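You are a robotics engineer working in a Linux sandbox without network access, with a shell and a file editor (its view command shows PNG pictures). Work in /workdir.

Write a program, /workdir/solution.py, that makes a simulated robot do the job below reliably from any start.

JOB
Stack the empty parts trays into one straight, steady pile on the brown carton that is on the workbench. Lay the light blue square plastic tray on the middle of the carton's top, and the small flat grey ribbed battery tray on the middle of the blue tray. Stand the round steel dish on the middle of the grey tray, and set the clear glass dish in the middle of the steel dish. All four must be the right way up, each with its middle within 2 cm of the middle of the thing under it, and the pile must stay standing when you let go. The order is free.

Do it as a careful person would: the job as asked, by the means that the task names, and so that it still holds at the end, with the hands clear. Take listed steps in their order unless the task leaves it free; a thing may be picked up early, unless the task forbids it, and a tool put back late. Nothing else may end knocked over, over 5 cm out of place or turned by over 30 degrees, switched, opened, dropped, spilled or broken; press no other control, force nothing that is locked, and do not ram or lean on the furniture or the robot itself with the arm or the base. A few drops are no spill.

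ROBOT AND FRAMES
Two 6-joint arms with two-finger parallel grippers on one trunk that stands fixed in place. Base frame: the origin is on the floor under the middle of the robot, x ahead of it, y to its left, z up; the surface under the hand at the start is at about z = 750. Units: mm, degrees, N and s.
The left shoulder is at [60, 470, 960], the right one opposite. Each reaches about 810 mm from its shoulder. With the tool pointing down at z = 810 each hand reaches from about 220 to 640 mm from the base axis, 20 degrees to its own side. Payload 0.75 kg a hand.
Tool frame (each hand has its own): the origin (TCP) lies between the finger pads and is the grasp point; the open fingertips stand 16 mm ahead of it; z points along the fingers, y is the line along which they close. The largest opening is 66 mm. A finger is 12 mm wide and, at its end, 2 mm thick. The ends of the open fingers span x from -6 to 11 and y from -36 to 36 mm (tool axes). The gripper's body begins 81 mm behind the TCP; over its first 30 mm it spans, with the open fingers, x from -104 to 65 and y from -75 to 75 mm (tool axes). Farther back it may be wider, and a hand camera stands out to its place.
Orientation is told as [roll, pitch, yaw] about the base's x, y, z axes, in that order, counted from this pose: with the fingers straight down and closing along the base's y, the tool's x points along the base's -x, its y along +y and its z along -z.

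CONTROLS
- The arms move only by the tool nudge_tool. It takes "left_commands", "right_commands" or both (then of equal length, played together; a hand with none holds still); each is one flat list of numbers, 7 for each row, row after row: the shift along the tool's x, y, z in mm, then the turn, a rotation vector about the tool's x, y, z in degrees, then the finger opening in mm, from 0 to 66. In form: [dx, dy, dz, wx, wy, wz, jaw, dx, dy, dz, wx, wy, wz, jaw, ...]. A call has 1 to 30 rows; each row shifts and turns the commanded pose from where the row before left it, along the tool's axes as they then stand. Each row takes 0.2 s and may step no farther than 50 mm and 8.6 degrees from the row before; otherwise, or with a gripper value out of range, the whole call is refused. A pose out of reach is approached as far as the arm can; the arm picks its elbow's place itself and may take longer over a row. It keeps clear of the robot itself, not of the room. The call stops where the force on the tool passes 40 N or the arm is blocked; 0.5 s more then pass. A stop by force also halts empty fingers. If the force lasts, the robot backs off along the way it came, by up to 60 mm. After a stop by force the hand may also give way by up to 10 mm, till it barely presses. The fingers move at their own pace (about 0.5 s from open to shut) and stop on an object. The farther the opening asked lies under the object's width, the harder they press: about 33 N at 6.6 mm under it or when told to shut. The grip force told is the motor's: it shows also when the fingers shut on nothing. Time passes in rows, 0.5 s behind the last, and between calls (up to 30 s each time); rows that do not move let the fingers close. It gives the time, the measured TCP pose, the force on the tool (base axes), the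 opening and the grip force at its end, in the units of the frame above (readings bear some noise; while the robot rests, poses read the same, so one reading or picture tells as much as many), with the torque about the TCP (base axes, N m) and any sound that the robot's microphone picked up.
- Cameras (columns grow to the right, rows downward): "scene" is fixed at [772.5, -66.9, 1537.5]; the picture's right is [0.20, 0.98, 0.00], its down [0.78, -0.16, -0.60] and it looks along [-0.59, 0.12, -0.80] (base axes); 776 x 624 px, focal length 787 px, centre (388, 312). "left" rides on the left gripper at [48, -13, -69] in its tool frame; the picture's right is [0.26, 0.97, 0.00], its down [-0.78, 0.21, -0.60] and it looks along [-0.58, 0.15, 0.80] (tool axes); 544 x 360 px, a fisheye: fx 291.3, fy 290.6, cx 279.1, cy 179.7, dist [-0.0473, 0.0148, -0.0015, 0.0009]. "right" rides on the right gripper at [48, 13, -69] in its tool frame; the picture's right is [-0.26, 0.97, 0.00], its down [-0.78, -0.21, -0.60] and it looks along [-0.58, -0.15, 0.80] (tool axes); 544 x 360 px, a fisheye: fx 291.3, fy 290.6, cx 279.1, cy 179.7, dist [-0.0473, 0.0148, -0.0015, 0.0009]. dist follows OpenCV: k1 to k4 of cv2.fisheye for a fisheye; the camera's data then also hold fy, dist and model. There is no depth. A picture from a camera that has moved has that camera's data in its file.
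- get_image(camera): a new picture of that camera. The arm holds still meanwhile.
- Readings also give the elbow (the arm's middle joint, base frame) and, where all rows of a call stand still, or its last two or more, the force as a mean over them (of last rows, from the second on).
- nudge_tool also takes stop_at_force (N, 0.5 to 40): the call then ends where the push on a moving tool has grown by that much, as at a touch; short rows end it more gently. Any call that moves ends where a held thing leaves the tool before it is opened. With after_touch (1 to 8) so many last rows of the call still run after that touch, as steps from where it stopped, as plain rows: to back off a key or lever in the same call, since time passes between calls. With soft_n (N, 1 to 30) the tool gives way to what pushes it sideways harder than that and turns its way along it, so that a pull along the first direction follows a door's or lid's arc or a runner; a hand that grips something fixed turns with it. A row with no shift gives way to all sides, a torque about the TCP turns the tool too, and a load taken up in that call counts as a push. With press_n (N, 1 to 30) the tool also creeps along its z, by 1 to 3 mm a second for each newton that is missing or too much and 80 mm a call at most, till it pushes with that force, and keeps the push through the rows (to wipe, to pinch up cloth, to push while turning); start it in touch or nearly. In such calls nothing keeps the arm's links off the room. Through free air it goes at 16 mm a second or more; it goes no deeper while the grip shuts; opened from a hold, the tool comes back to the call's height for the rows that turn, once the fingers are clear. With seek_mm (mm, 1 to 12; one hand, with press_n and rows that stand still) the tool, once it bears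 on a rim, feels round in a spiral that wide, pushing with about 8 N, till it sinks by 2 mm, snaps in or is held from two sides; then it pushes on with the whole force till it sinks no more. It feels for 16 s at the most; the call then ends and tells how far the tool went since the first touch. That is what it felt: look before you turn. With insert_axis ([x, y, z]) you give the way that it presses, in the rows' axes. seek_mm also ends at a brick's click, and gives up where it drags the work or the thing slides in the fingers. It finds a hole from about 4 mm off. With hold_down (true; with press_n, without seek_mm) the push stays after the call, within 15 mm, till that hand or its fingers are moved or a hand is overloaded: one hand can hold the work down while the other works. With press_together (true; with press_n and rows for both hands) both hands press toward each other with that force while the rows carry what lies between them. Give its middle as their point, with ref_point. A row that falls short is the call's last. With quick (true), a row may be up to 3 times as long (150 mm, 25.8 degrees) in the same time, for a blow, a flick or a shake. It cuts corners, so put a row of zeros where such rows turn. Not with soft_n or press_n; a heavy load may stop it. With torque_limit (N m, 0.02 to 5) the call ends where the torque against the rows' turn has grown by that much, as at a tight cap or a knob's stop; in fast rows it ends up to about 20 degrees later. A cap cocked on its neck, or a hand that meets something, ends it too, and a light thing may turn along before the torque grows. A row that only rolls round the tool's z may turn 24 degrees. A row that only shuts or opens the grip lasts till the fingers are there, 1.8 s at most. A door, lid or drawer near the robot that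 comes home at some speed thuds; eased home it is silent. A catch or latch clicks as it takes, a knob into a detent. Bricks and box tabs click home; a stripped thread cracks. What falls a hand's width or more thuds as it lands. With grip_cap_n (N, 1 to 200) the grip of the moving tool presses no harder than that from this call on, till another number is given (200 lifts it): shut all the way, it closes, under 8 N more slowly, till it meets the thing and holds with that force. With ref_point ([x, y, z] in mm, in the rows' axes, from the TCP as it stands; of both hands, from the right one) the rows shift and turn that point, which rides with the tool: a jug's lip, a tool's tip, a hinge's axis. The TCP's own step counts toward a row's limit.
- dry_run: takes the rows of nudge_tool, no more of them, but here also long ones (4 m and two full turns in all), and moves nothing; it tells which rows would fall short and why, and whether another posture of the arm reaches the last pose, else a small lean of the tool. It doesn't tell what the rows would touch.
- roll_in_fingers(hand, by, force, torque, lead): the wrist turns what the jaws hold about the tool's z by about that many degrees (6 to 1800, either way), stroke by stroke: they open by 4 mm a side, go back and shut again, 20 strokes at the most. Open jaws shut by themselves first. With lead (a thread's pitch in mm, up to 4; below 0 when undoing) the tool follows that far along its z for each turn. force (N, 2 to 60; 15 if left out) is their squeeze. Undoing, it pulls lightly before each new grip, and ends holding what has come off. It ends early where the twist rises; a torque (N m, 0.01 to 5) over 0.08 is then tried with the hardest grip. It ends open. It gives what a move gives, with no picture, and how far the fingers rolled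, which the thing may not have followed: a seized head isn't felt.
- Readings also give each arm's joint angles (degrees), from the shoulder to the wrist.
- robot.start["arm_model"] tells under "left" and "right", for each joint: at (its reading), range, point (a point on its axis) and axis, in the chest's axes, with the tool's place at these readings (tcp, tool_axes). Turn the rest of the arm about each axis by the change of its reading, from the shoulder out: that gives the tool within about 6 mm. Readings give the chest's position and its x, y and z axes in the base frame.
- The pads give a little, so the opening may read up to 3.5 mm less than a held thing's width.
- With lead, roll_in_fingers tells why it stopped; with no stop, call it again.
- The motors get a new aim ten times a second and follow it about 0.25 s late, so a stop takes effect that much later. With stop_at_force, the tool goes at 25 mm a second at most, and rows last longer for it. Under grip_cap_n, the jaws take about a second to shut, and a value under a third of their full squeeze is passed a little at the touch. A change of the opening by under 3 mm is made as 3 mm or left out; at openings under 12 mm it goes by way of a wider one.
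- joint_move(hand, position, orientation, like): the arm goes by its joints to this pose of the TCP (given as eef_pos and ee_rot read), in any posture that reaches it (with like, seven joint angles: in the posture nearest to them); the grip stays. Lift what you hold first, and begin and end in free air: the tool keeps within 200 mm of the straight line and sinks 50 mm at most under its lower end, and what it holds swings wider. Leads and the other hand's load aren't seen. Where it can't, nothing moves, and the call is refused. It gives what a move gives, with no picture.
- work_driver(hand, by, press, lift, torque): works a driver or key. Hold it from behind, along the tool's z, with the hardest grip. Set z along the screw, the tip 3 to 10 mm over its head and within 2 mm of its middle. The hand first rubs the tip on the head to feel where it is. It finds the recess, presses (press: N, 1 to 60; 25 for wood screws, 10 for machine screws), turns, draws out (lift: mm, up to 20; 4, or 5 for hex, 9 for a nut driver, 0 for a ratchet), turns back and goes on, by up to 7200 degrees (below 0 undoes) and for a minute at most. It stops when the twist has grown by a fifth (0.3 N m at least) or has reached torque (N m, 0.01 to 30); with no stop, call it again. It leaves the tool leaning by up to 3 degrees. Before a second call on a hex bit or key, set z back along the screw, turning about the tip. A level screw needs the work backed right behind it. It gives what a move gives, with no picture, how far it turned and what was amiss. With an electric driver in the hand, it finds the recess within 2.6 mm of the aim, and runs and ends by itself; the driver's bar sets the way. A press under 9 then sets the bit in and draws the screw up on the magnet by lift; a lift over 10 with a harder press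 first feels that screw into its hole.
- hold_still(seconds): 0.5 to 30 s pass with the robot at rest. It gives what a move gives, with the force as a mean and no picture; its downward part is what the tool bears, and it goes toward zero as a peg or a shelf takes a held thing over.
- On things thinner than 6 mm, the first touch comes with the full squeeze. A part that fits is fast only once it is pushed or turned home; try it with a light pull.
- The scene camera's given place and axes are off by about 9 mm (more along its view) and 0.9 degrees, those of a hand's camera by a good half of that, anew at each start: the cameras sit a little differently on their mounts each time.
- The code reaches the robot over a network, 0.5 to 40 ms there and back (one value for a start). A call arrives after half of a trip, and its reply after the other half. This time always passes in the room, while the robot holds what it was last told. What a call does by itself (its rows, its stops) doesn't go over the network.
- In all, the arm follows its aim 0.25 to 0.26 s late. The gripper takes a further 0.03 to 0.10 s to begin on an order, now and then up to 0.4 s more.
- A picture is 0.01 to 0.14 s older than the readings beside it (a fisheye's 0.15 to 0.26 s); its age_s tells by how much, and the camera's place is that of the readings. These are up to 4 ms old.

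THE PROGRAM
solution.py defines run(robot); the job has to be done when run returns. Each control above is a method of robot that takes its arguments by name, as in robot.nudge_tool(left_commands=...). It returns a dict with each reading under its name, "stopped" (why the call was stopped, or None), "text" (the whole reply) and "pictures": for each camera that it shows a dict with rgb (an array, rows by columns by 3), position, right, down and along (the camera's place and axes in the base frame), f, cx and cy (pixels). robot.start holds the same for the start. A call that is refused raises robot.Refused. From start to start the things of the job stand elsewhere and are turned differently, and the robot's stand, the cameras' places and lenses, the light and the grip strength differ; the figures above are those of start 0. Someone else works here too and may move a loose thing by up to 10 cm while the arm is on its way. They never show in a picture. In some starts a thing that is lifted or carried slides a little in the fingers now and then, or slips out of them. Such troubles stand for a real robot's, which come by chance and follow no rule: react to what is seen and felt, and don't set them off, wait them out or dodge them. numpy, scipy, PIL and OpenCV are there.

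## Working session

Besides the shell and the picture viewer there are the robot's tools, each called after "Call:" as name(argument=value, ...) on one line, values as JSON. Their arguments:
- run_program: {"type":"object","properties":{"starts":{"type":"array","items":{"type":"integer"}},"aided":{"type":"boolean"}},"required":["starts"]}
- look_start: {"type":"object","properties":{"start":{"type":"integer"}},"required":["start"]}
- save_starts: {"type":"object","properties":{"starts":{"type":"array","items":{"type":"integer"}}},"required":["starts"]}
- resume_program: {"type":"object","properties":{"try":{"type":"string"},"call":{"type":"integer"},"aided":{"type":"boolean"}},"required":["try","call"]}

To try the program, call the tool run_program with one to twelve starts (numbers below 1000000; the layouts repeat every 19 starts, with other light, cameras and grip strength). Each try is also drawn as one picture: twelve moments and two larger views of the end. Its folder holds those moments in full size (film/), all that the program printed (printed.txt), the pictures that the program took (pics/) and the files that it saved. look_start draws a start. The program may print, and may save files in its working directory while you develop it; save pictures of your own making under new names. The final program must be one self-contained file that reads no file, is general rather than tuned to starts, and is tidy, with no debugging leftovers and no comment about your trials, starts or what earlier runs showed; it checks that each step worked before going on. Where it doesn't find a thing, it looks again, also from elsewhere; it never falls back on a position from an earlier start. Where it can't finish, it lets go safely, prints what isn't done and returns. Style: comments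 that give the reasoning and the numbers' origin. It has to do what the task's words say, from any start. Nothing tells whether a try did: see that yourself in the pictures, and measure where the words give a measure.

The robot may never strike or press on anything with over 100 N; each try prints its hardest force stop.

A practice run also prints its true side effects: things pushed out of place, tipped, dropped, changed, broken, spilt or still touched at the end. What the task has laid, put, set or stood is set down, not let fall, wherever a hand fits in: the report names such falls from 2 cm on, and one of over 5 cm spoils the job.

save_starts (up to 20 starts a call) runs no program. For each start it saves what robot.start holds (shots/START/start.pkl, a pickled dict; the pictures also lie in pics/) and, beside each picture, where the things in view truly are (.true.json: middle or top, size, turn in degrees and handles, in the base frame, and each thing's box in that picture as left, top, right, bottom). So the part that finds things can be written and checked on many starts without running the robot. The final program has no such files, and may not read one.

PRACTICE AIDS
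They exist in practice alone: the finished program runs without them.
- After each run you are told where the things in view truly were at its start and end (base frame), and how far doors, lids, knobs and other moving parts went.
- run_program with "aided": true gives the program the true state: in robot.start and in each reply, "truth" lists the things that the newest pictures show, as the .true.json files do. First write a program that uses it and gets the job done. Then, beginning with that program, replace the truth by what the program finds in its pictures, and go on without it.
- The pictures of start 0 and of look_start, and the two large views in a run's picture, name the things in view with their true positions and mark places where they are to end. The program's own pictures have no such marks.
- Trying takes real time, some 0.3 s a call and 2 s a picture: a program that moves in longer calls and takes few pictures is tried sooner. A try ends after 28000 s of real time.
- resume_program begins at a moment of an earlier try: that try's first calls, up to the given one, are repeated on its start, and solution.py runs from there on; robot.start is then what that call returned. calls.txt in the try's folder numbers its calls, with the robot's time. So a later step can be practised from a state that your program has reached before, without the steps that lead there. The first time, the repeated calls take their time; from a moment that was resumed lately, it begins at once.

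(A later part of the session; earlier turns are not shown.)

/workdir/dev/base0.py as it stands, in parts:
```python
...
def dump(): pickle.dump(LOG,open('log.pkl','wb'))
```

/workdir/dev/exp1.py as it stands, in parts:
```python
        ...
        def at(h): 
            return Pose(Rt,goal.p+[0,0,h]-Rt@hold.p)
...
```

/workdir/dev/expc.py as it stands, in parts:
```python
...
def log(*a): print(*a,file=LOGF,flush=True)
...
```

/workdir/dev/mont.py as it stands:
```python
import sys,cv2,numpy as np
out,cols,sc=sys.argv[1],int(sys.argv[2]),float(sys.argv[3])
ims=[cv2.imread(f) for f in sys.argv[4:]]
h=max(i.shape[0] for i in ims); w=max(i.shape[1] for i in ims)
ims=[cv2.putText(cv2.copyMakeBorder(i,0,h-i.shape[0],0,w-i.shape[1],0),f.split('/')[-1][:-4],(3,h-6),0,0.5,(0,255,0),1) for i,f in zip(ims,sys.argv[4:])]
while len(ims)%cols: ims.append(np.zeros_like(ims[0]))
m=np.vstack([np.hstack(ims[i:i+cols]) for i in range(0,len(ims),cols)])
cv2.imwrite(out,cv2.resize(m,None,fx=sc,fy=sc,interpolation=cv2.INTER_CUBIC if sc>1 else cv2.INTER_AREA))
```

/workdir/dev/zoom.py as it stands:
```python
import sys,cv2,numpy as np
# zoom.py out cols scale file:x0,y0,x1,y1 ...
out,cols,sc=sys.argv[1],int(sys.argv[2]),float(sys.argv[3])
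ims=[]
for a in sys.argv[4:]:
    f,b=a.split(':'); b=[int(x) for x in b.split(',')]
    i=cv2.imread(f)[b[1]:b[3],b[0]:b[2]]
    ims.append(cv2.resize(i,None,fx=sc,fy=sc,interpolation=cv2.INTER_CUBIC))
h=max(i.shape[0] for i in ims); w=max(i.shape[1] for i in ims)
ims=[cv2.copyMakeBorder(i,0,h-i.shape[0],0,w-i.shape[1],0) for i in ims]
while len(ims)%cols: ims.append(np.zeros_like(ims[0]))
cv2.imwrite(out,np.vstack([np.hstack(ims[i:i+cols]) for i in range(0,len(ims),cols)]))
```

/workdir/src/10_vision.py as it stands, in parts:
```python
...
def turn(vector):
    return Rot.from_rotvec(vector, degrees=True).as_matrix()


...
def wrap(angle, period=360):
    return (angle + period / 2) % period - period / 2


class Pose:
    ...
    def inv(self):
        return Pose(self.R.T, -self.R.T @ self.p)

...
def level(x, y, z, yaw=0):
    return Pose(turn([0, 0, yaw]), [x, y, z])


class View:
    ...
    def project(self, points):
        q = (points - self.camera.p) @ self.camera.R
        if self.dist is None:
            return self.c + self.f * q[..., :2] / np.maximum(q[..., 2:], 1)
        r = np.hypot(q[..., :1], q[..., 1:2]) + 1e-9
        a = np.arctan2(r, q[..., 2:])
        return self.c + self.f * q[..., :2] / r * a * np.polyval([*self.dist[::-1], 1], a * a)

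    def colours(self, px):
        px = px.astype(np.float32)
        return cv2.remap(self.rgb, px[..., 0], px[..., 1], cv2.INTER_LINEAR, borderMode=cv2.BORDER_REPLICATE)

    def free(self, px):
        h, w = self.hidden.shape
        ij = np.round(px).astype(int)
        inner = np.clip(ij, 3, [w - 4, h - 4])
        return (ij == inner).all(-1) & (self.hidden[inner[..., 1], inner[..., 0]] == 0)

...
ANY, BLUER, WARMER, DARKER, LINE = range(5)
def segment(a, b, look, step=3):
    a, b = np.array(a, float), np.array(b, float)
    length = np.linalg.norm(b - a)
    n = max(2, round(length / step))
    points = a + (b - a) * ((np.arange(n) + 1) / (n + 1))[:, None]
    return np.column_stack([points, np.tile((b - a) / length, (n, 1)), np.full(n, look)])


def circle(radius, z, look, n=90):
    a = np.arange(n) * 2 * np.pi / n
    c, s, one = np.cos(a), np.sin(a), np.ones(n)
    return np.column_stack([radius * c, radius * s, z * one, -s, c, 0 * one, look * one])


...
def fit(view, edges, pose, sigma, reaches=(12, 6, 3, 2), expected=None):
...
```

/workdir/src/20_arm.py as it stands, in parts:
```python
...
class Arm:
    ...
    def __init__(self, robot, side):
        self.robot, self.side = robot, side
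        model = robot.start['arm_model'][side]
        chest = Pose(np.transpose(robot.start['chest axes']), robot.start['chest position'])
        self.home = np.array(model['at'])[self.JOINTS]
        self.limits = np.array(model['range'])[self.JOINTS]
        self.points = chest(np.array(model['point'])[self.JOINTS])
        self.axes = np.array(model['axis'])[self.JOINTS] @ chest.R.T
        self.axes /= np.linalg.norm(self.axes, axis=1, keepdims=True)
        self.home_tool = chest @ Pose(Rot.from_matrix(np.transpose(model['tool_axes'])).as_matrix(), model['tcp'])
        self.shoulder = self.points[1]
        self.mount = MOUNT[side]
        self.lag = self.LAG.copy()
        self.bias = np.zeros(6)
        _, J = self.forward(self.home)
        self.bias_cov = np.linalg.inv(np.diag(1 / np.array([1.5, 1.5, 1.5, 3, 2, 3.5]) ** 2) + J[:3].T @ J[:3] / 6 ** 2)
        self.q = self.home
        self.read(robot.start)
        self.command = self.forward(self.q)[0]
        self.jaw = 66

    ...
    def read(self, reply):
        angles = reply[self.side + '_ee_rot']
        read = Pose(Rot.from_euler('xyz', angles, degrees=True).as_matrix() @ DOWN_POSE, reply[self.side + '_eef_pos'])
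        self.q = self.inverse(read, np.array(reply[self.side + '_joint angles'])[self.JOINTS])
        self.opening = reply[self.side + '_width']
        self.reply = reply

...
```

```bash
cd /workdir; cat > dev/det0.py <<'EOF'
import sys,pickle,json,time
exec(open('src/10_vision.py').read()+open('src/20_arm.py').read())
np.set_printoptions(precision=2,suppress=True,linewidth=200)
NAME={'blue':'board holder','grey':'battery tray','steel':'steel parts dish','glass':'glass dish','carton':'sensor board carton'}
EDG={'blue':blue_edges,'grey':grey_edges,'steel':steel_edges,'glass':glass_edges,'carton':carton_edges}
HT={'blue':14,'grey':8,'steel':25,'glass':32,'carton':50}
def rect(hx,hy,z): 
    c=[(hx,-hy,z),(hx,hy,z),(-hx,hy,z),(-hx,-hy,z)]
    return np.vstack([segment(c[i-1],c[i],ANY,1.5) for i in range(4)])
TOP={'carton':rect(55,75,50),'blue':np.vstack([rect(52,45,14),rect(48,41,14)]),
 'grey':np.vstack([segment((-32,y,8),(32,y,8),ANY,1.5) for y in(-41,-20.5,0,20.5,41)]+[segment((x,-42,8),(x,42,8),ANY,1) for x in(-32,32)]),
 'steel':circle(44.5,25,ANY,180),'glass':circle(41,32,ANY,180)}
PER={'carton':180,'blue':180,'grey':180,'steel':0,'glass':0}
def cands(view,n,z,lo=(170,-520),hi=(680,520),K=6):
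    xs,ys=np.arange(lo[0],hi[0],1.5),np.arange(lo[1],hi[1],1.5)
    pts=np.stack(np.broadcast_arrays(xs[:,None],ys[None],z+HT[n]),-1)
    px=view.project(pts); im=np.log(view.colours(px)); free=view.free(px)
    gx,gy=np.gradient(im,axis=(0,1))
    both=lambda a,b:((a*b).mean(2)+(a[...,2]-a[...,0])*(b[...,2]-b[...,0]))*free
    xx,yy,xy=both(gx,gx),both(gy,gy),both(gx,gy)
    fld=np.dstack([xx-yy,2*xy])/(xx+yy+0.04**2)[...,None]
    fld=cv2.GaussianBlur(fld,(0,0),1)[::2,::2].astype(np.float32)
    yaws=np.arange(0,PER[n] or 1,5); S=[]
    for yaw in yaws:
        R=turn([0,0,yaw]); p=TOP[n][:,:3]@R.T; d=TOP[n][:,3:6]@R.T
        k=np.zeros((65,65,2),np.float32); ij=np.round(p[:,:2]/3).astype(int)+32
        np.add.at(k,(ij[:,0],ij[:,1]),np.c_[d[:,1]**2-d[:,0]**2,-2*d[:,0]*d[:,1]]/len(p))
        S.append(sum(cv2.filter2D(fld[...,c],-1,k[...,c],borderType=cv2.BORDER_CONSTANT) for c in(0,1)))
    S=np.array(S); out=[]
    for _ in range(K):
        a,i,j=np.unravel_index(S.argmax(),S.shape); out.append((level(xs[2*i],ys[2*j],z,yaws[a]),S[a,i,j]))
        S[np.abs(wrap(yaws-yaws[a],180))<30,max(0,i-4):i+5,max(0,j-4):j+5]=-1
    ref=np.median(im[free],0)
    return out,ref
def inside(view,n,pose):
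    g=np.mgrid[-24:25:3,-24:25:3].reshape(2,-1).T*(1.6 if n in('carton','blue') else 1)
    px=view.project(pose(np.c_[g,np.full(len(g),HT[n])])); c=np.log(view.colours(px[None])[0])
    return c
if __name__=='__main__':
  rows=[]
  for s in range(39):
    st=pickle.load(open(f'shots/{s}/start.pkl','rb')); v=View(st['pictures']['scene'])
    T={t['name']:t for t in json.load(open(f'shots/{s}/pics/000_scene.true.json'))['things']}
    o='%2d'%s
    for n in NAME:
        z=790 if n=='blue' else 750
        cs,ref=cands(v,n,z); t=T.get(NAME[n]); hit=None
        for r,(P,sc) in enumerate(cs):
            f=fit(v,EDG[n],P,(10,10,8,1.5,1.5,5),(6,3,2)); c=inside(v,n,f.pose)-ref
            ok=t is not None and np.linalg.norm(f.pose.p[:2]-t['centre'][:2])<32 and (not PER[n] or abs(wrap(f.pose.yaw-t['yaw'],180))<6)
            rows.append((s,n,r,ok,sc,f.score,f.seen,np.median(c.mean(1)),np.median(c[:,2]-c[:,0]),np.median(c[:,1]-c[:,0]/2-c[:,2]/2),np.median(np.abs(c.mean(1)-np.median(c.mean(1)))),*f.pose.p,f.pose.yaw,ref[2]-ref[0]))
            if ok and hit is None: hit=(r,sc,f.score)
        o+='  %s '%n+('%d %.2f %.2f'%hit if hit else '-----------')
    print(o)
  pickle.dump(rows,open('dev/det0.pkl','wb'))
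EOF
time python3 dev/det0.py
```

```text
 0  blue 0 0.71 0.70  grey 0 0.55 0.84  steel 0 0.79 0.78  glass 0 0.70 0.87  carton 0 0.55 0.86
 1  blue 0 0.69 0.72  grey 0 0.60 0.85  steel 0 0.78 0.78  glass 0 0.64 0.73  carton 0 0.59 0.84
 2  blue 0 0.65 0.68  grey 0 0.69 0.79  steel 0 0.76 0.64  glass 2 0.56 0.74  carton 0 0.69 0.88
 3  blue 0 0.76 0.82  grey 0 0.72 0.85  steel 0 0.75 0.84  glass 0 0.69 0.79  carton 0 0.62 0.88
 4  blue 0 0.75 0.90  grey 0 0.69 0.83  steel 0 0.75 0.88  glass 1 0.71 0.86  carton 0 0.56 0.88
 5  blue 0 0.68 0.79  grey 0 0.76 0.83  steel 0 0.82 0.75  glass 4 0.32 0.33  carton 1 0.50 0.88
 6  blue 0 0.68 0.76  grey 0 0.73 0.82  steel 0 0.82 0.72  glass 1 0.51 0.66  carton 0 0.55 0.80
 7  blue 0 0.76 0.75  grey 0 0.67 0.86  steel 0 0.76 0.78  glass 2 0.40 0.54  carton 0 0.60 0.66
 8  blue 0 0.79 0.69  grey 0 0.62 0.87  steel 0 0.71 0.65  glass 1 0.62 0.71  carton 0 0.55 0.88
 9  blue 0 0.75 0.77  grey 0 0.61 0.85  steel 0 0.75 0.76  glass 1 0.57 0.74  carton 0 0.65 0.87
10  blue 0 0.74 0.80  grey 0 0.52 0.85  steel 0 0.84 0.75  glass 1 0.46 0.53  carton 0 0.69 0.80
11  blue 0 0.77 0.77  grey 0 0.57 0.89  steel 0 0.71 0.76  glass 0 0.73 0.92  carton 0 0.68 0.90
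12  blue 0 0.72 0.81  grey 0 0.70 0.82  steel 0 0.82 0.91  glass 1 0.68 0.88  carton 0 0.60 0.82
13  blue 0 0.76 0.79  grey 0 0.72 0.82  steel 0 0.77 0.66  glass 4 0.49 0.53  carton 0 0.61 0.84
14  blue 0 0.73 0.75  grey 0 0.64 0.67  steel 0 0.73 0.82  glass -----------  carton 0 0.55 0.85
15  blue 0 0.81 0.73  grey 0 0.49 0.84  steel 0 0.74 0.78  glass 1 0.63 0.80  carton 0 0.54 0.89
16  blue 3 0.45 0.31  grey 1 0.55 0.34  steel 0 0.80 0.71  glass -----------  carton -----------
17  blue 0 0.76 0.68  grey 2 0.54 0.40  steel 1 0.45 0.28  glass 0 0.62 0.79  carton 0 0.52 0.90
18  blue 0 0.76 0.87  grey 0 0.68 0.83  steel 0 0.78 0.81  glass 1 0.70 0.84  carton 0 0.70 0.90
19  blue 0 0.75 0.77  grey 0 0.67 0.86  steel 0 0.78 0.80  glass 0 0.68 0.89  carton 0 0.64 0.91
20  blue 0 0.77 0.81  grey 0 0.68 0.77  steel 0 0.73 0.87  glass 1 0.60 0.76  carton 0 0.59 0.89
21  blue 0 0.64 0.76  grey 0 0.68 0.87  steel 0 0.79 0.86  glass 0 0.64 0.79  carton 0 0.49 0.79
22  blue 0 0.75 0.89  grey 0 0.71 0.83  steel 0 0.80 0.82  glass 0 0.72 0.91  carton 0 0.64 0.85
23  blue 0 0.70 0.81  grey 0 0.76 0.85  steel 0 0.77 0.67  glass 0 0.58 0.73  carton 0 0.58 0.90
24  blue 0 0.74 0.79  grey 0 0.65 0.81  steel 0 0.75 0.82  glass 0 0.58 0.62  carton 0 0.63 0.90
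25  blue 0 0.71 0.75  grey 0 0.67 0.83  steel 0 0.69 0.73  glass 1 0.56 0.70  carton 0 0.55 0.87
26  blue 0 0.64 0.77  grey 0 0.73 0.90  steel 0 0.80 0.75  glass 0 0.77 0.91  carton 0 0.48 0.88
27  blue 0 0.74 0.70  grey 0 0.71 0.84  steel 1 0.66 0.61  glass 2 0.46 0.47  carton 0 0.56 0.86
28  blue 0 0.78 0.77  grey 0 0.69 0.76  steel 0 0.79 0.87  glass 1 0.66 0.82  carton 0 0.60 0.85
29  blue 0 0.74 0.72  grey 0 0.68 0.77  steel 0 0.63 0.78  glass 0 0.64 0.70  carton 0 0.66 0.85
30  blue 0 0.78 0.76  grey 0 0.58 0.88  steel 0 0.78 0.76  glass 1 0.60 0.78  carton 0 0.70 0.88
31  blue 0 0.73 0.73  grey 0 0.71 0.75  steel 0 0.78 0.69  glass -----------  carton 0 0.55 0.85
32  blue 0 0.75 0.84  grey 0 0.70 0.84  steel 0 0.74 0.80  glass 0 0.67 0.66  carton 0 0.59 0.85
33  blue 0 0.72 0.79  grey 0 0.69 0.82  steel 0 0.79 0.83  glass 0 0.71 0.90  carton 0 0.66 0.91
34  blue 0 0.74 0.76  grey 0 0.68 0.73  steel 0 0.69 0.75  glass 2 0.53 0.68  carton 0 0.56 0.88
35  blue 0 0.70 0.79  grey 0 0.69 0.79  steel 0 0.74 0.75  glass 2 0.55 0.55  carton 0 0.69 0.87
36  blue 0 0.76 0.83  grey 0 0.65 0.81  steel 0 0.76 0.79  glass 1 0.64 0.78  carton 0 0.68 0.84
37  blue 0 0.72 0.77  grey 0 0.67 0.84  steel 0 0.73 0.79  glass 0 0.61 0.80  carton 0 0.59 0.89
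38  blue 0 0.77 0.87  grey 0 0.70 0.79  steel 0 0.80 0.86  glass 0 0.70 0.88  carton 0 0.69 0.92
real	1m47.692s
user	1m35.212s
sys	0m3.337s
```

```bash
cd /workdir; python3 dev/mont.py pics/m.png 3 0.7 $(for s in 5 7 14 16 17 31; do echo shots/$s/pics/000_scene.png; done); cat > dev/det1.py <<'EOF'
import pickle,numpy as np
np.set_printoptions(precision=2,suppress=True,linewidth=200)
R=pickle.load(open('dev/det0.pkl','rb'))
for n in('blue','grey','steel','glass','carton'):
    A=np.array([[r[0],*r[2:]] for r in R if r[1]==n],float)
    ok=A[:,2]>0; best=[]
    for s in set(A[ok,0]): B=A[ok&(A[:,0]==s)]; best.append(B[B[:,4].argmax()])
    best=np.array(best); best=best[best[:,4]>.5]
    print(n,'cols: corr fit seen lum b-r g spread ; z');
    for p in(0,10,50,90,100): print('   ',np.percentile(best[:,[3,4,5,6,7,8,9,12]],p,axis=0))
    B=A[~ok]; B=B[np.argsort(-B[:,4])[:6]]
    for b in B: print('   false',int(b[0]),b[3:10],b[10:14].round())
print(np.percentile(A[:,-1],[0,10,50,90,100]))
EOF
python3 dev/det1.py
```

```text
blue cols: corr fit seen lum b-r g spread ; z
    [  0.35   0.68   1.     0.04   0.34  -0.07   0.   764.25]
    [  0.67   0.7    1.     0.05   0.47  -0.05   0.01 773.72]
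    [  0.74   0.77   1.     0.12   0.61  -0.02   0.02 779.69]
    [  0.78   0.85   1.     0.22   0.7    0.01   0.04 790.69]
    [  0.81   0.9    1.     0.27   0.77   0.07   0.09 803.9 ]
   false 10 [ 0.36  0.84  0.64 -0.18  0.7  -0.17  0.08] [642.  -1. 777.   6.]
   false 16 [ 0.64  0.75  1.    0.05  0.61 -0.01  0.03] [435. 308. 789.   1.]
   false 28 [ 0.39  0.62  1.    0.11  0.56 -0.02  0.02] [474. 300. 771.  -0.]
   false 1 [ 0.39  0.61  1.   -0.18  0.53 -0.12  0.17] [556.  53. 769.   7.]
   false 5 [ 0.42  0.61  1.    0.14  0.58 -0.01  0.02] [465. 257. 785.  94.]
   false 38 [ 0.44  0.61  0.69 -1.12  0.41  0.01  0.15] [ 657. -206.  787.   -0.]
grey cols: corr fit seen lum b-r g spread ; z
    [  0.49   0.67   1.    -0.39   0.32  -0.06   0.03 728.06]
    [  0.56   0.76   1.    -0.33   0.35  -0.05   0.03 735.99]
    [  0.68   0.83   1.    -0.16   0.39  -0.04   0.04 741.25]
    [  0.72   0.87   1.    -0.07   0.47  -0.03   0.07 749.45]
    [  0.76   0.9    1.    -0.04   0.51  -0.02   0.07 758.39]
   false 17 [ 0.71  0.85  1.   -0.19  0.42 -0.03  0.05] [ 378. -138.  746.   -2.]
   false 10 [ 0.32  0.81  0.61 -0.42  0.43  0.23  0.1 ] [ 624. -129.  754.   83.]
   false 16 [ 0.7   0.72  1.   -0.14  0.38 -0.04  0.07] [ 431. -116.  744.   -0.]
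   false 26 [ 0.52  0.71  1.   -0.69  0.74  0.53  0.1 ] [633. -94. 734.  85.]
   false 20 [ 0.48  0.68  1.   -0.49  0.52  0.34  0.06] [572. -74. 747.  84.]
   false 17 [ 0.51  0.67  1.   -0.62  0.63  0.42  0.08] [ 606. -162.  748.   85.]
steel cols: corr fit seen lum b-r g spread ; z
    [  0.39   0.61   1.    -0.45   0.15  -0.06   0.   737.05]
    [  0.68   0.66   1.    -0.31   0.27  -0.04   0.   741.12]
    [  0.76   0.78   1.     0.01   0.36  -0.02   0.12 746.73]
    [  0.81   0.87   1.     0.26   0.46  -0.01   0.21 755.48]
    [  0.84   0.91   1.     0.41   0.61   0.01   0.24 761.49]
   false 17 [ 0.77  0.9   1.   -0.42  0.45 -0.03  0.21] [ 311. -283.  754.    0.]
   false 34 [ 0.64  0.5   1.    0.02 -0.05  0.    0.06] [566. 427. 749.  -0.]
   false 31 [ 0.58  0.48  1.   -0.05  0.01 -0.01  0.1 ] [544. 410. 748.  -0.]
   false 37 [ 0.3   0.48  0.4   0.05 -0.04  0.01  0.03] [ 648. -218.  751.   -0.]
   false 32 [ 0.37  0.47  0.5   0.17 -0.01  0.03  0.01] [ 632. -407.  752.    0.]
   false 16 [ 0.44  0.45  1.   -0.03  0.01 -0.02  0.06] [572. 497. 752.   0.]
glass cols: corr fit seen lum b-r g spread ; z
    [  0.4    0.53   1.    -0.14  -0.09  -0.02   0.01 738.21]
    [  0.52   0.57   1.    -0.01  -0.04  -0.01   0.02 740.51]
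    [  0.63   0.78   1.     0.1   -0.     0.     0.03 747.59]
    [  0.71   0.9    1.     0.19   0.04   0.02   0.05 755.92]
    [  0.77   0.92   1.     0.28   0.14   0.04   0.08 758.24]
   false 6 [0.39 0.94 0.46 0.06 0.02 0.01 0.04] [622. 491. 753.  -0.]
   false 9 [ 0.31  0.93  0.34  0.09 -0.1  -0.    0.02] [613. 511. 751.   0.]
   false 2 [ 0.53  0.92  0.62 -0.02 -0.02  0.    0.03] [643. 414. 746.  -0.]
   false 2 [ 0.57  0.91  0.61 -0.02 -0.02  0.    0.03] [644. 406. 752.  -0.]
   false 25 [ 0.43  0.91  0.48  0.02  0.01 -0.    0.04] [633. 482. 754.  -0.]
   false 16 [ 0.52  0.84  1.   -0.03  0.01 -0.02  0.06] [567. 499. 744.  -0.]
carton cols: corr fit seen lum b-r g spread ; z
    [  0.48   0.66   1.    -0.49  -0.34   0.02   0.   726.86]
    [  0.53   0.82   1.    -0.34  -0.24   0.03   0.01 734.44]
    [  0.6    0.87   1.    -0.11  -0.19   0.04   0.03 745.88]
    [  0.69   0.9    1.    -0.02  -0.13   0.05   0.08 756.53]
    [  0.7    0.92   1.     0.2   -0.08   0.07   0.12 765.14]
   false 16 [ 0.68  0.82  1.   -0.17 -0.18  0.04  0.06] [431.  55. 747. 105.]
   false 33 [0.51 0.61 1.   0.13 0.37 0.01 0.03] [442. 221. 725.  -0.]
   false 28 [ 0.45  0.61  1.   -0.02 -0.19  0.04  0.01] [388. 133. 740.  94.]
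   false 11 [ 0.49  0.59  1.   -0.05 -0.21  0.05  0.01] [334.  56. 749.  95.]
   false 2 [ 0.46  0.57  1.   -0.04 -0.17  0.05  0.  ] [535. -30. 753.  -1.]
   false 19 [ 0.43  0.57  1.   -0.11 -0.21  0.04  0.01] [432.  20. 756.  -0.]
[-0.4  -0.3  -0.24 -0.17 -0.08]
```

View /workdir/pics/m.png

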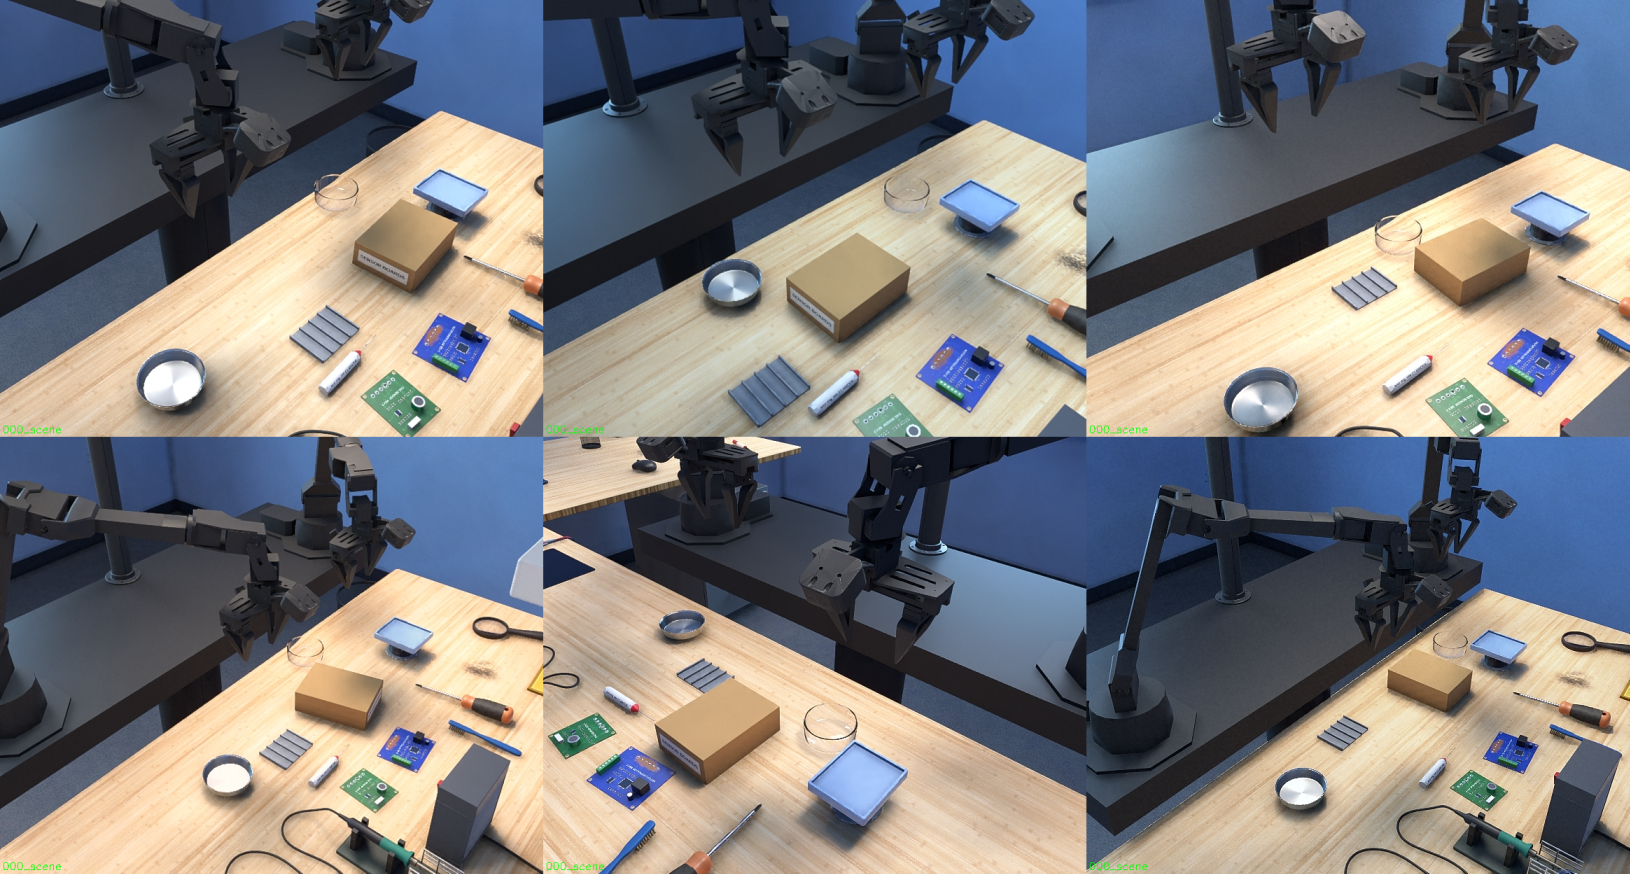

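```bash
cd /workdir; cat > dev/plat.py <<'EOF'
import pickle
exec(open('src/10_vision.py').read()+open('src/20_arm.py').read())
np.set_printoptions(precision=1,suppress=True,linewidth=200)
def ray(s,px):
    v=View(pickle.load(open(f'shots/{s}/start.pkl','rb'))['pictures']['scene']); d=v.camera.R@np.r_[(np.array(px)/0.7-v.c)/v.f,1]; return v.camera.p,d/np.linalg.norm(d)
def tri(L):
    A=0;b=0
    for s,px in L:
        o,d=ray(s,px); M=np.eye(3)-np.outer(d,d); A=A+M;b=b+M@o; print(o)
    return np.linalg.solve(A,b)
print('corner',tri([(5,(417,60)),(7,(951-543,82)),(14,(1536-1086,107)),(16,(371,539-437)),(31,(1482-1086,562-437))]))
print('corner low',tri([(5,(415,85)),(7,(951-543,110)),(14,(1534-1086,131)),(16,(372,556-437)),(31,(1480-1086,580-437))]))
print('pole',tri([(5,(123,90)),(7,(625-543,107)),(14,(1231-1086,120)),(16,(122,576-437)),(17,(928-543,548-437)),(31,(1226-1086,597-437))]))
st=pickle.load(open('shots/0/start.pkl','rb')); print(st['arm_model']['left'])
EOF
python3 dev/plat.py; python3 dev/zoom.py pics/m.png 3 2 shots/7/pics/000_scene.png:190,10,450,270 shots/14/pics/000_scene.png:170,0,430,260 shots/17/pics/000_scene.png:340,100,600,360
```

```text
[ 833.5 -590.5 1395.8]
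[ 798.3 -379.4 1335.1]
[ 898.9 -512.5 1321.1]
[ 947.7 -773.5 1555.7]
[ 876.8 -879.8 1519.3]
corner [184.8 573.4 847.7]
[ 833.5 -590.5 1395.8]
[ 798.3 -379.4 1335.1]
[ 898.9 -512.5 1321.1]
[ 947.7 -773.5 1555.7]
[ 876.8 -879.8 1519.3]
corner low [155.5 636.6 756.5]
[ 833.5 -590.5 1395.8]
[ 798.3 -379.4 1335.1]
[ 898.9 -512.5 1321.1]
[ 947.7 -773.5 1555.7]
[ 828.8  505.9 1309.7]
[ 876.8 -879.8 1519.3]
pole [-201.    -8.6  841.9]
{'at': [39.69, 18.4, 0.0, 80.93, 0.06, 81.26, 39.6], 'range': [[-175.0, 175.0], [-104.0, 70.0], [0.0, 0.0], [2.0, 178.0], [-175.0, 175.0], [-105.0, 126.0], [-175.0, 175.0]], 'point': [[60.0, 470.0, -48.0], [60.0, 470.0, 0.0], [60.0, 470.0, 0.0], [176.4, 373.4, 265.9], [328.2, 247.4, 233.4], [404.2, 184.4, 217.2], [403.3, 185.0, 112.5]], 'axis': [[0.0, 0.0, -1.0], [0.6386, 0.7695, 0.0], [0.0, 0.0, 0.0], [0.6386, 0.7695, 0.0], [-0.7593, 0.6302, 0.1621], [0.6385, 0.7696, -0.001], [0.0085, -0.0058, 0.9999]], 'slides': [False, False, False, False, False, False, False], 'tcp': [402.5, 185.5, 17.5], 'tool_axes': [[-1.0, 0.0006, 0.0077], [0.0007, 1.0, 0.0058], [-0.0077, 0.0058, -1.0]]}
```

View /workdir/pics/m.png

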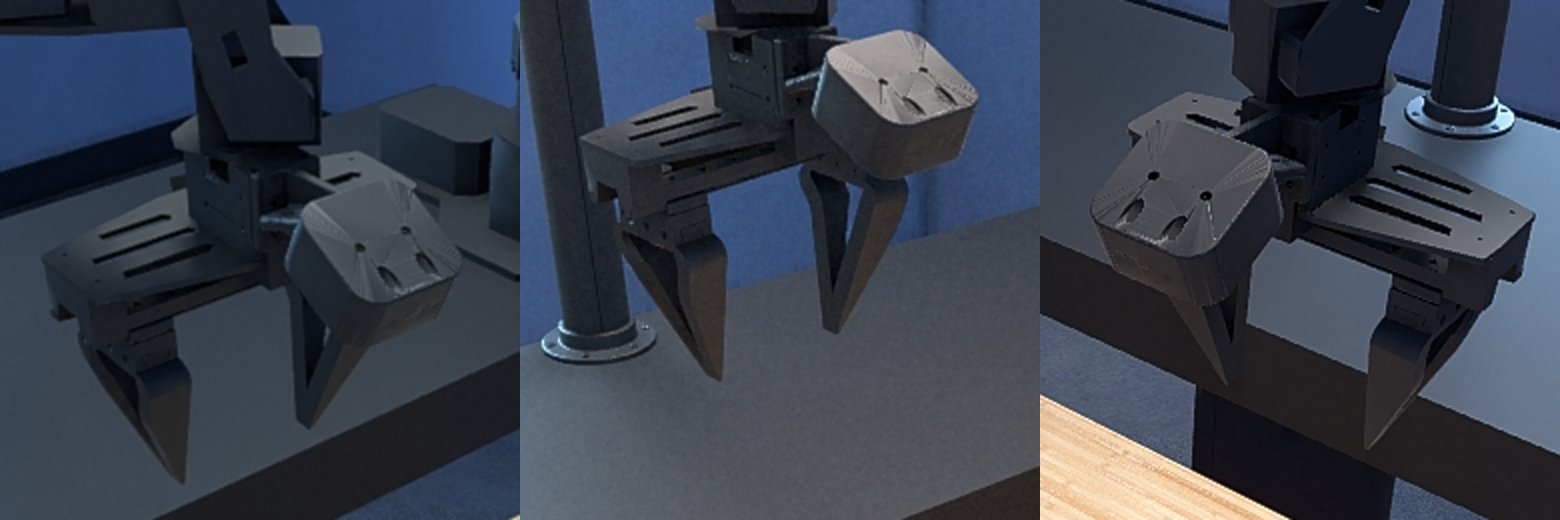

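```bash
cd /workdir; cat dev/surv2.py; sed -n 1,60p dev/surv.py | cut -c1-220
```

```text
import sys; sys.path.insert(0,'dev')
from kin0 import *
from scipy.optimize import least_squares
np.set_printoptions(precision=1,suppress=True,linewidth=200)
D=pickle.load(open('dev/surv.pkl','rb'))
for s in(0,7,14):
  st=pickle.load(open(f'shots/{s}/start.pkl','rb'))
  for side in('left','right'):
    K=Kin(st,side); d=[x for x in D if x[0]==s and x[1]==side]
    def obs(x):
        R,p=x[3]; Rt,pt=x[4]; return np.r_[pt-p,Rot.from_matrix(Rt@R.T).as_rotvec(degrees=True)]
    Y=np.array([obs(x) for x in d])
    def jac(x):
        q=x[2]; p,R=K.fk(q); return np.column_stack([-K.err(q+e*.01,p,R)/.01 for e in np.eye(6)])
    def toolm(x):
        R=x[3][0]; A=np.zeros((6,6)); A[:3,:3]=R; A[3:,3:]=R; return A
    print(s,side,'mean',Y.mean(0),'mad',1.48*np.median(abs(Y-np.median(Y,0)),0))
    for name,f in(('tool',toolm),('joint',jac),('joint+tp',lambda x:np.hstack([jac(x),toolm(x)[:,:3]])),('joint+bp',lambda x:np.hstack([jac(x),np.eye(6)[:,:3]])),('tool+base',lambda x:np.hstack([toolm(x),np.eye(6)]))):
        A=np.array([f(x) for x in d]); w=np.array([1,1,1,2,2,2])
        r=least_squares(lambda c:np.r_[((A@c-Y)*w).ravel(),c*.05],np.zeros(A.shape[2]),loss='soft_l1')
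        print('   ',name,1.48*np.median(abs(A@r.x-Y),0),r.x)
# lag statistics
rows=[]
for s in(0,7,14):
  st=pickle.load(open(f'shots/{s}/start.pkl','rb'))
  for side in('left','right'):
    K=Kin(st,side); d=[x for x in D if x[0]==s and x[1]==side]; qs=[x[2] for x in d]
    lag=np.array([K.ik(*x[8],x[2])-x[2] for x in d])[1:]; dq=np.diff(qs,axis=0)
    print(s,side,'up',np.array2string(np.array([np.median(lag[dq[:,i]>1,i]) for i in range(6)]),precision=2),'down',np.array2string(np.array([np.median(lag[dq[:,i]<-1,i]) for i in range(6)]),precision=2))
import sys; sys.path.insert(0,'dev')
from core import *; from kin0 import *
import pickle
np.set_printoptions(precision=1,suppress=True,linewidth=200)
M=pickle.load(open('dev/mounts.pkl','rb'))
MOUNT={'left':(np.array([47.64,-12.75,-69.18]),np.array([[.2556,.9668,0],[-.7753,.2049,-.5975],[-.5776,.1529,.8019]]).T),'right':(np.array([47.25,12.52,-69.63]),np.array([[-.2561,.9667,0],[-.775,-.2054,-.5977],[-.5778,-.
def handview(pic,side,off,w):
    v=View(pic); R=v.axes@MOUNT[side][1].T; R=Rot.from_matrix(R).as_matrix(); p=v.pos-R@MOUNT[side][0]
    v.pos=v.pos+R@off[:3]; v.axes=R@turn(off[3:])@MOUNT[side][1]; v.tool=(R,p)
    for s in(1,-1): v.hide(finger_points(w,s)@R.T+p)
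    return v
def carton(eye): return box_edges(eye,55,75,0,50,ANY,ANY)
def draw(v,edges,R,p,im,col=(0,0,255)):
    px=v.project(edges(R.T@(v.pos-p))[:,:3]@R.T+p)
    for q in px[v.free(px)]: cv2.circle(im,tuple(np.round(q).astype(int)),1,col,-1)
def multi(v,edges,R,p,sig):
    best=None
    for d in [(0,0),(12,0),(-12,0),(0,12),(0,-12),(12,12),(-12,12),(12,-12),(-12,-12),(24,0),(-24,0),(0,24),(0,-24)]:
        r=fit(v,edges,R,p+[*d,0],sig,(16,12,6,3,2),prior=(R,p))
        if best is None or r[2]>best[2]: best=r
    return best
if __name__=='__main__':
  ims=[]; out=[]
  for s in (0,7,14):
    L=pickle.load(open(f'runs/003_start{s}/log.pkl','rb'))
    for tag,side,o in L[1:]:
        if tag not in('survey','step'): continue
        t=[t for t in o['truth'] if t['name']=='sensor board carton'][0]
        R=turn([0,0,t['yaw']]); p=np.array([*t['centre'][:2],750.])
        v=handview(o['pictures'][side],side,M[s,side],66)
        R1,p1,sc,fr,H=multi(v,carton,R,p,[15,15,15,4,4,4])
        # true tool pose
        dR=R@R1.T; Rt=dR@v.tool[0]; pt=p+dR@(v.tool[1]-p1)
        q=np.array(o['read'][side+'_joint angles'])[[0,1,3,4,5,6]]
        out.append((s,side,q,v.tool,(Rt,pt),sc,fr,H,o['cmd']))
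        if s!=7: print(s,side[0],tag[:3],'%.2f %.2f'%(sc,fr),'dp',pt-v.tool[1],'dR',Rot.from_matrix(dR).as_rotvec(degrees=True),'q',q.round(0))
        im=v.rgb[...,::-1].copy(); im[v.hidden>0,1]=90; draw(v,carton,R1,p1,im); draw(v,carton,R,p,im,(255,0,0)); ims.append(im)
  pickle.dump(out,open('dev/surv.pkl','wb'))
  ims=ims[::15][:9]
  cv2.imwrite('pics/a.png',np.vstack([np.hstack(ims[i:i+3]) for i in (0,3,6)]))
```

```bash
cd /workdir; cat > dev/ring.py <<'EOF'
import pickle,json,glob
from PIL import Image
exec(open('src/10_vision.py').read()+open('src/20_arm.py').read())
np.set_printoptions(precision=1,suppress=True,linewidth=200)
S=pickle.load(open('runs/004_start0/shots.pkl','rb'))
fs=sorted(glob.glob('runs/004_start0/pics/*left.json')); rows=[]
import os
st=pickle.load(open('shots/0/start.pkl','rb'))
for tag,n,cam,tool,op,fp,tr in S:
    if n!='glass' or tag=='over': continue
    cam=Pose(*cam)
    j=min(fs[1:],key=lambda f:np.linalg.norm(np.array(json.load(open(f))['position'])-cam.p)); pic=dict(st['pictures']['left']); pic['rgb']=np.array(Image.open(j[:-4]+'png'))[...,:3]
    v=View(pic,cam); P=Pose(*fp); 
    for nm,Q in(('fit',P),('level',level(*P.p))):
        a=np.radians(np.arange(0,360,.5))[None]; r=np.arange(34,48,.15)[:,None]
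        pts=np.stack(np.broadcast_arrays(r*np.cos(a),r*np.sin(a),32+0*a),-1)
        im=(v.colours(v.project(Q(pts)))-16).clip(0,255).astype(np.uint8)[...,::-1].copy()
        for rr in(40,42): im[int((rr-34)/.15),::4]=(0,0,255)
        e=Q.inv()(cam.p); cv2.putText(im,'%s %s az %d el %d'%(tag,nm,np.degrees(np.arctan2(e[1],e[0]))%360,np.degrees(np.arctan2(e[2]-32,np.hypot(*e[:2])))),(5,12),0,.45,(0,255,0)); rows.append(im)
cv2.imwrite('pics/m.png',np.vstack([np.hstack(rows[i:i+2]) for i in range(0,len(rows),2)]))
EOF
python3 dev/ring.py
```

```text
(no output)
```

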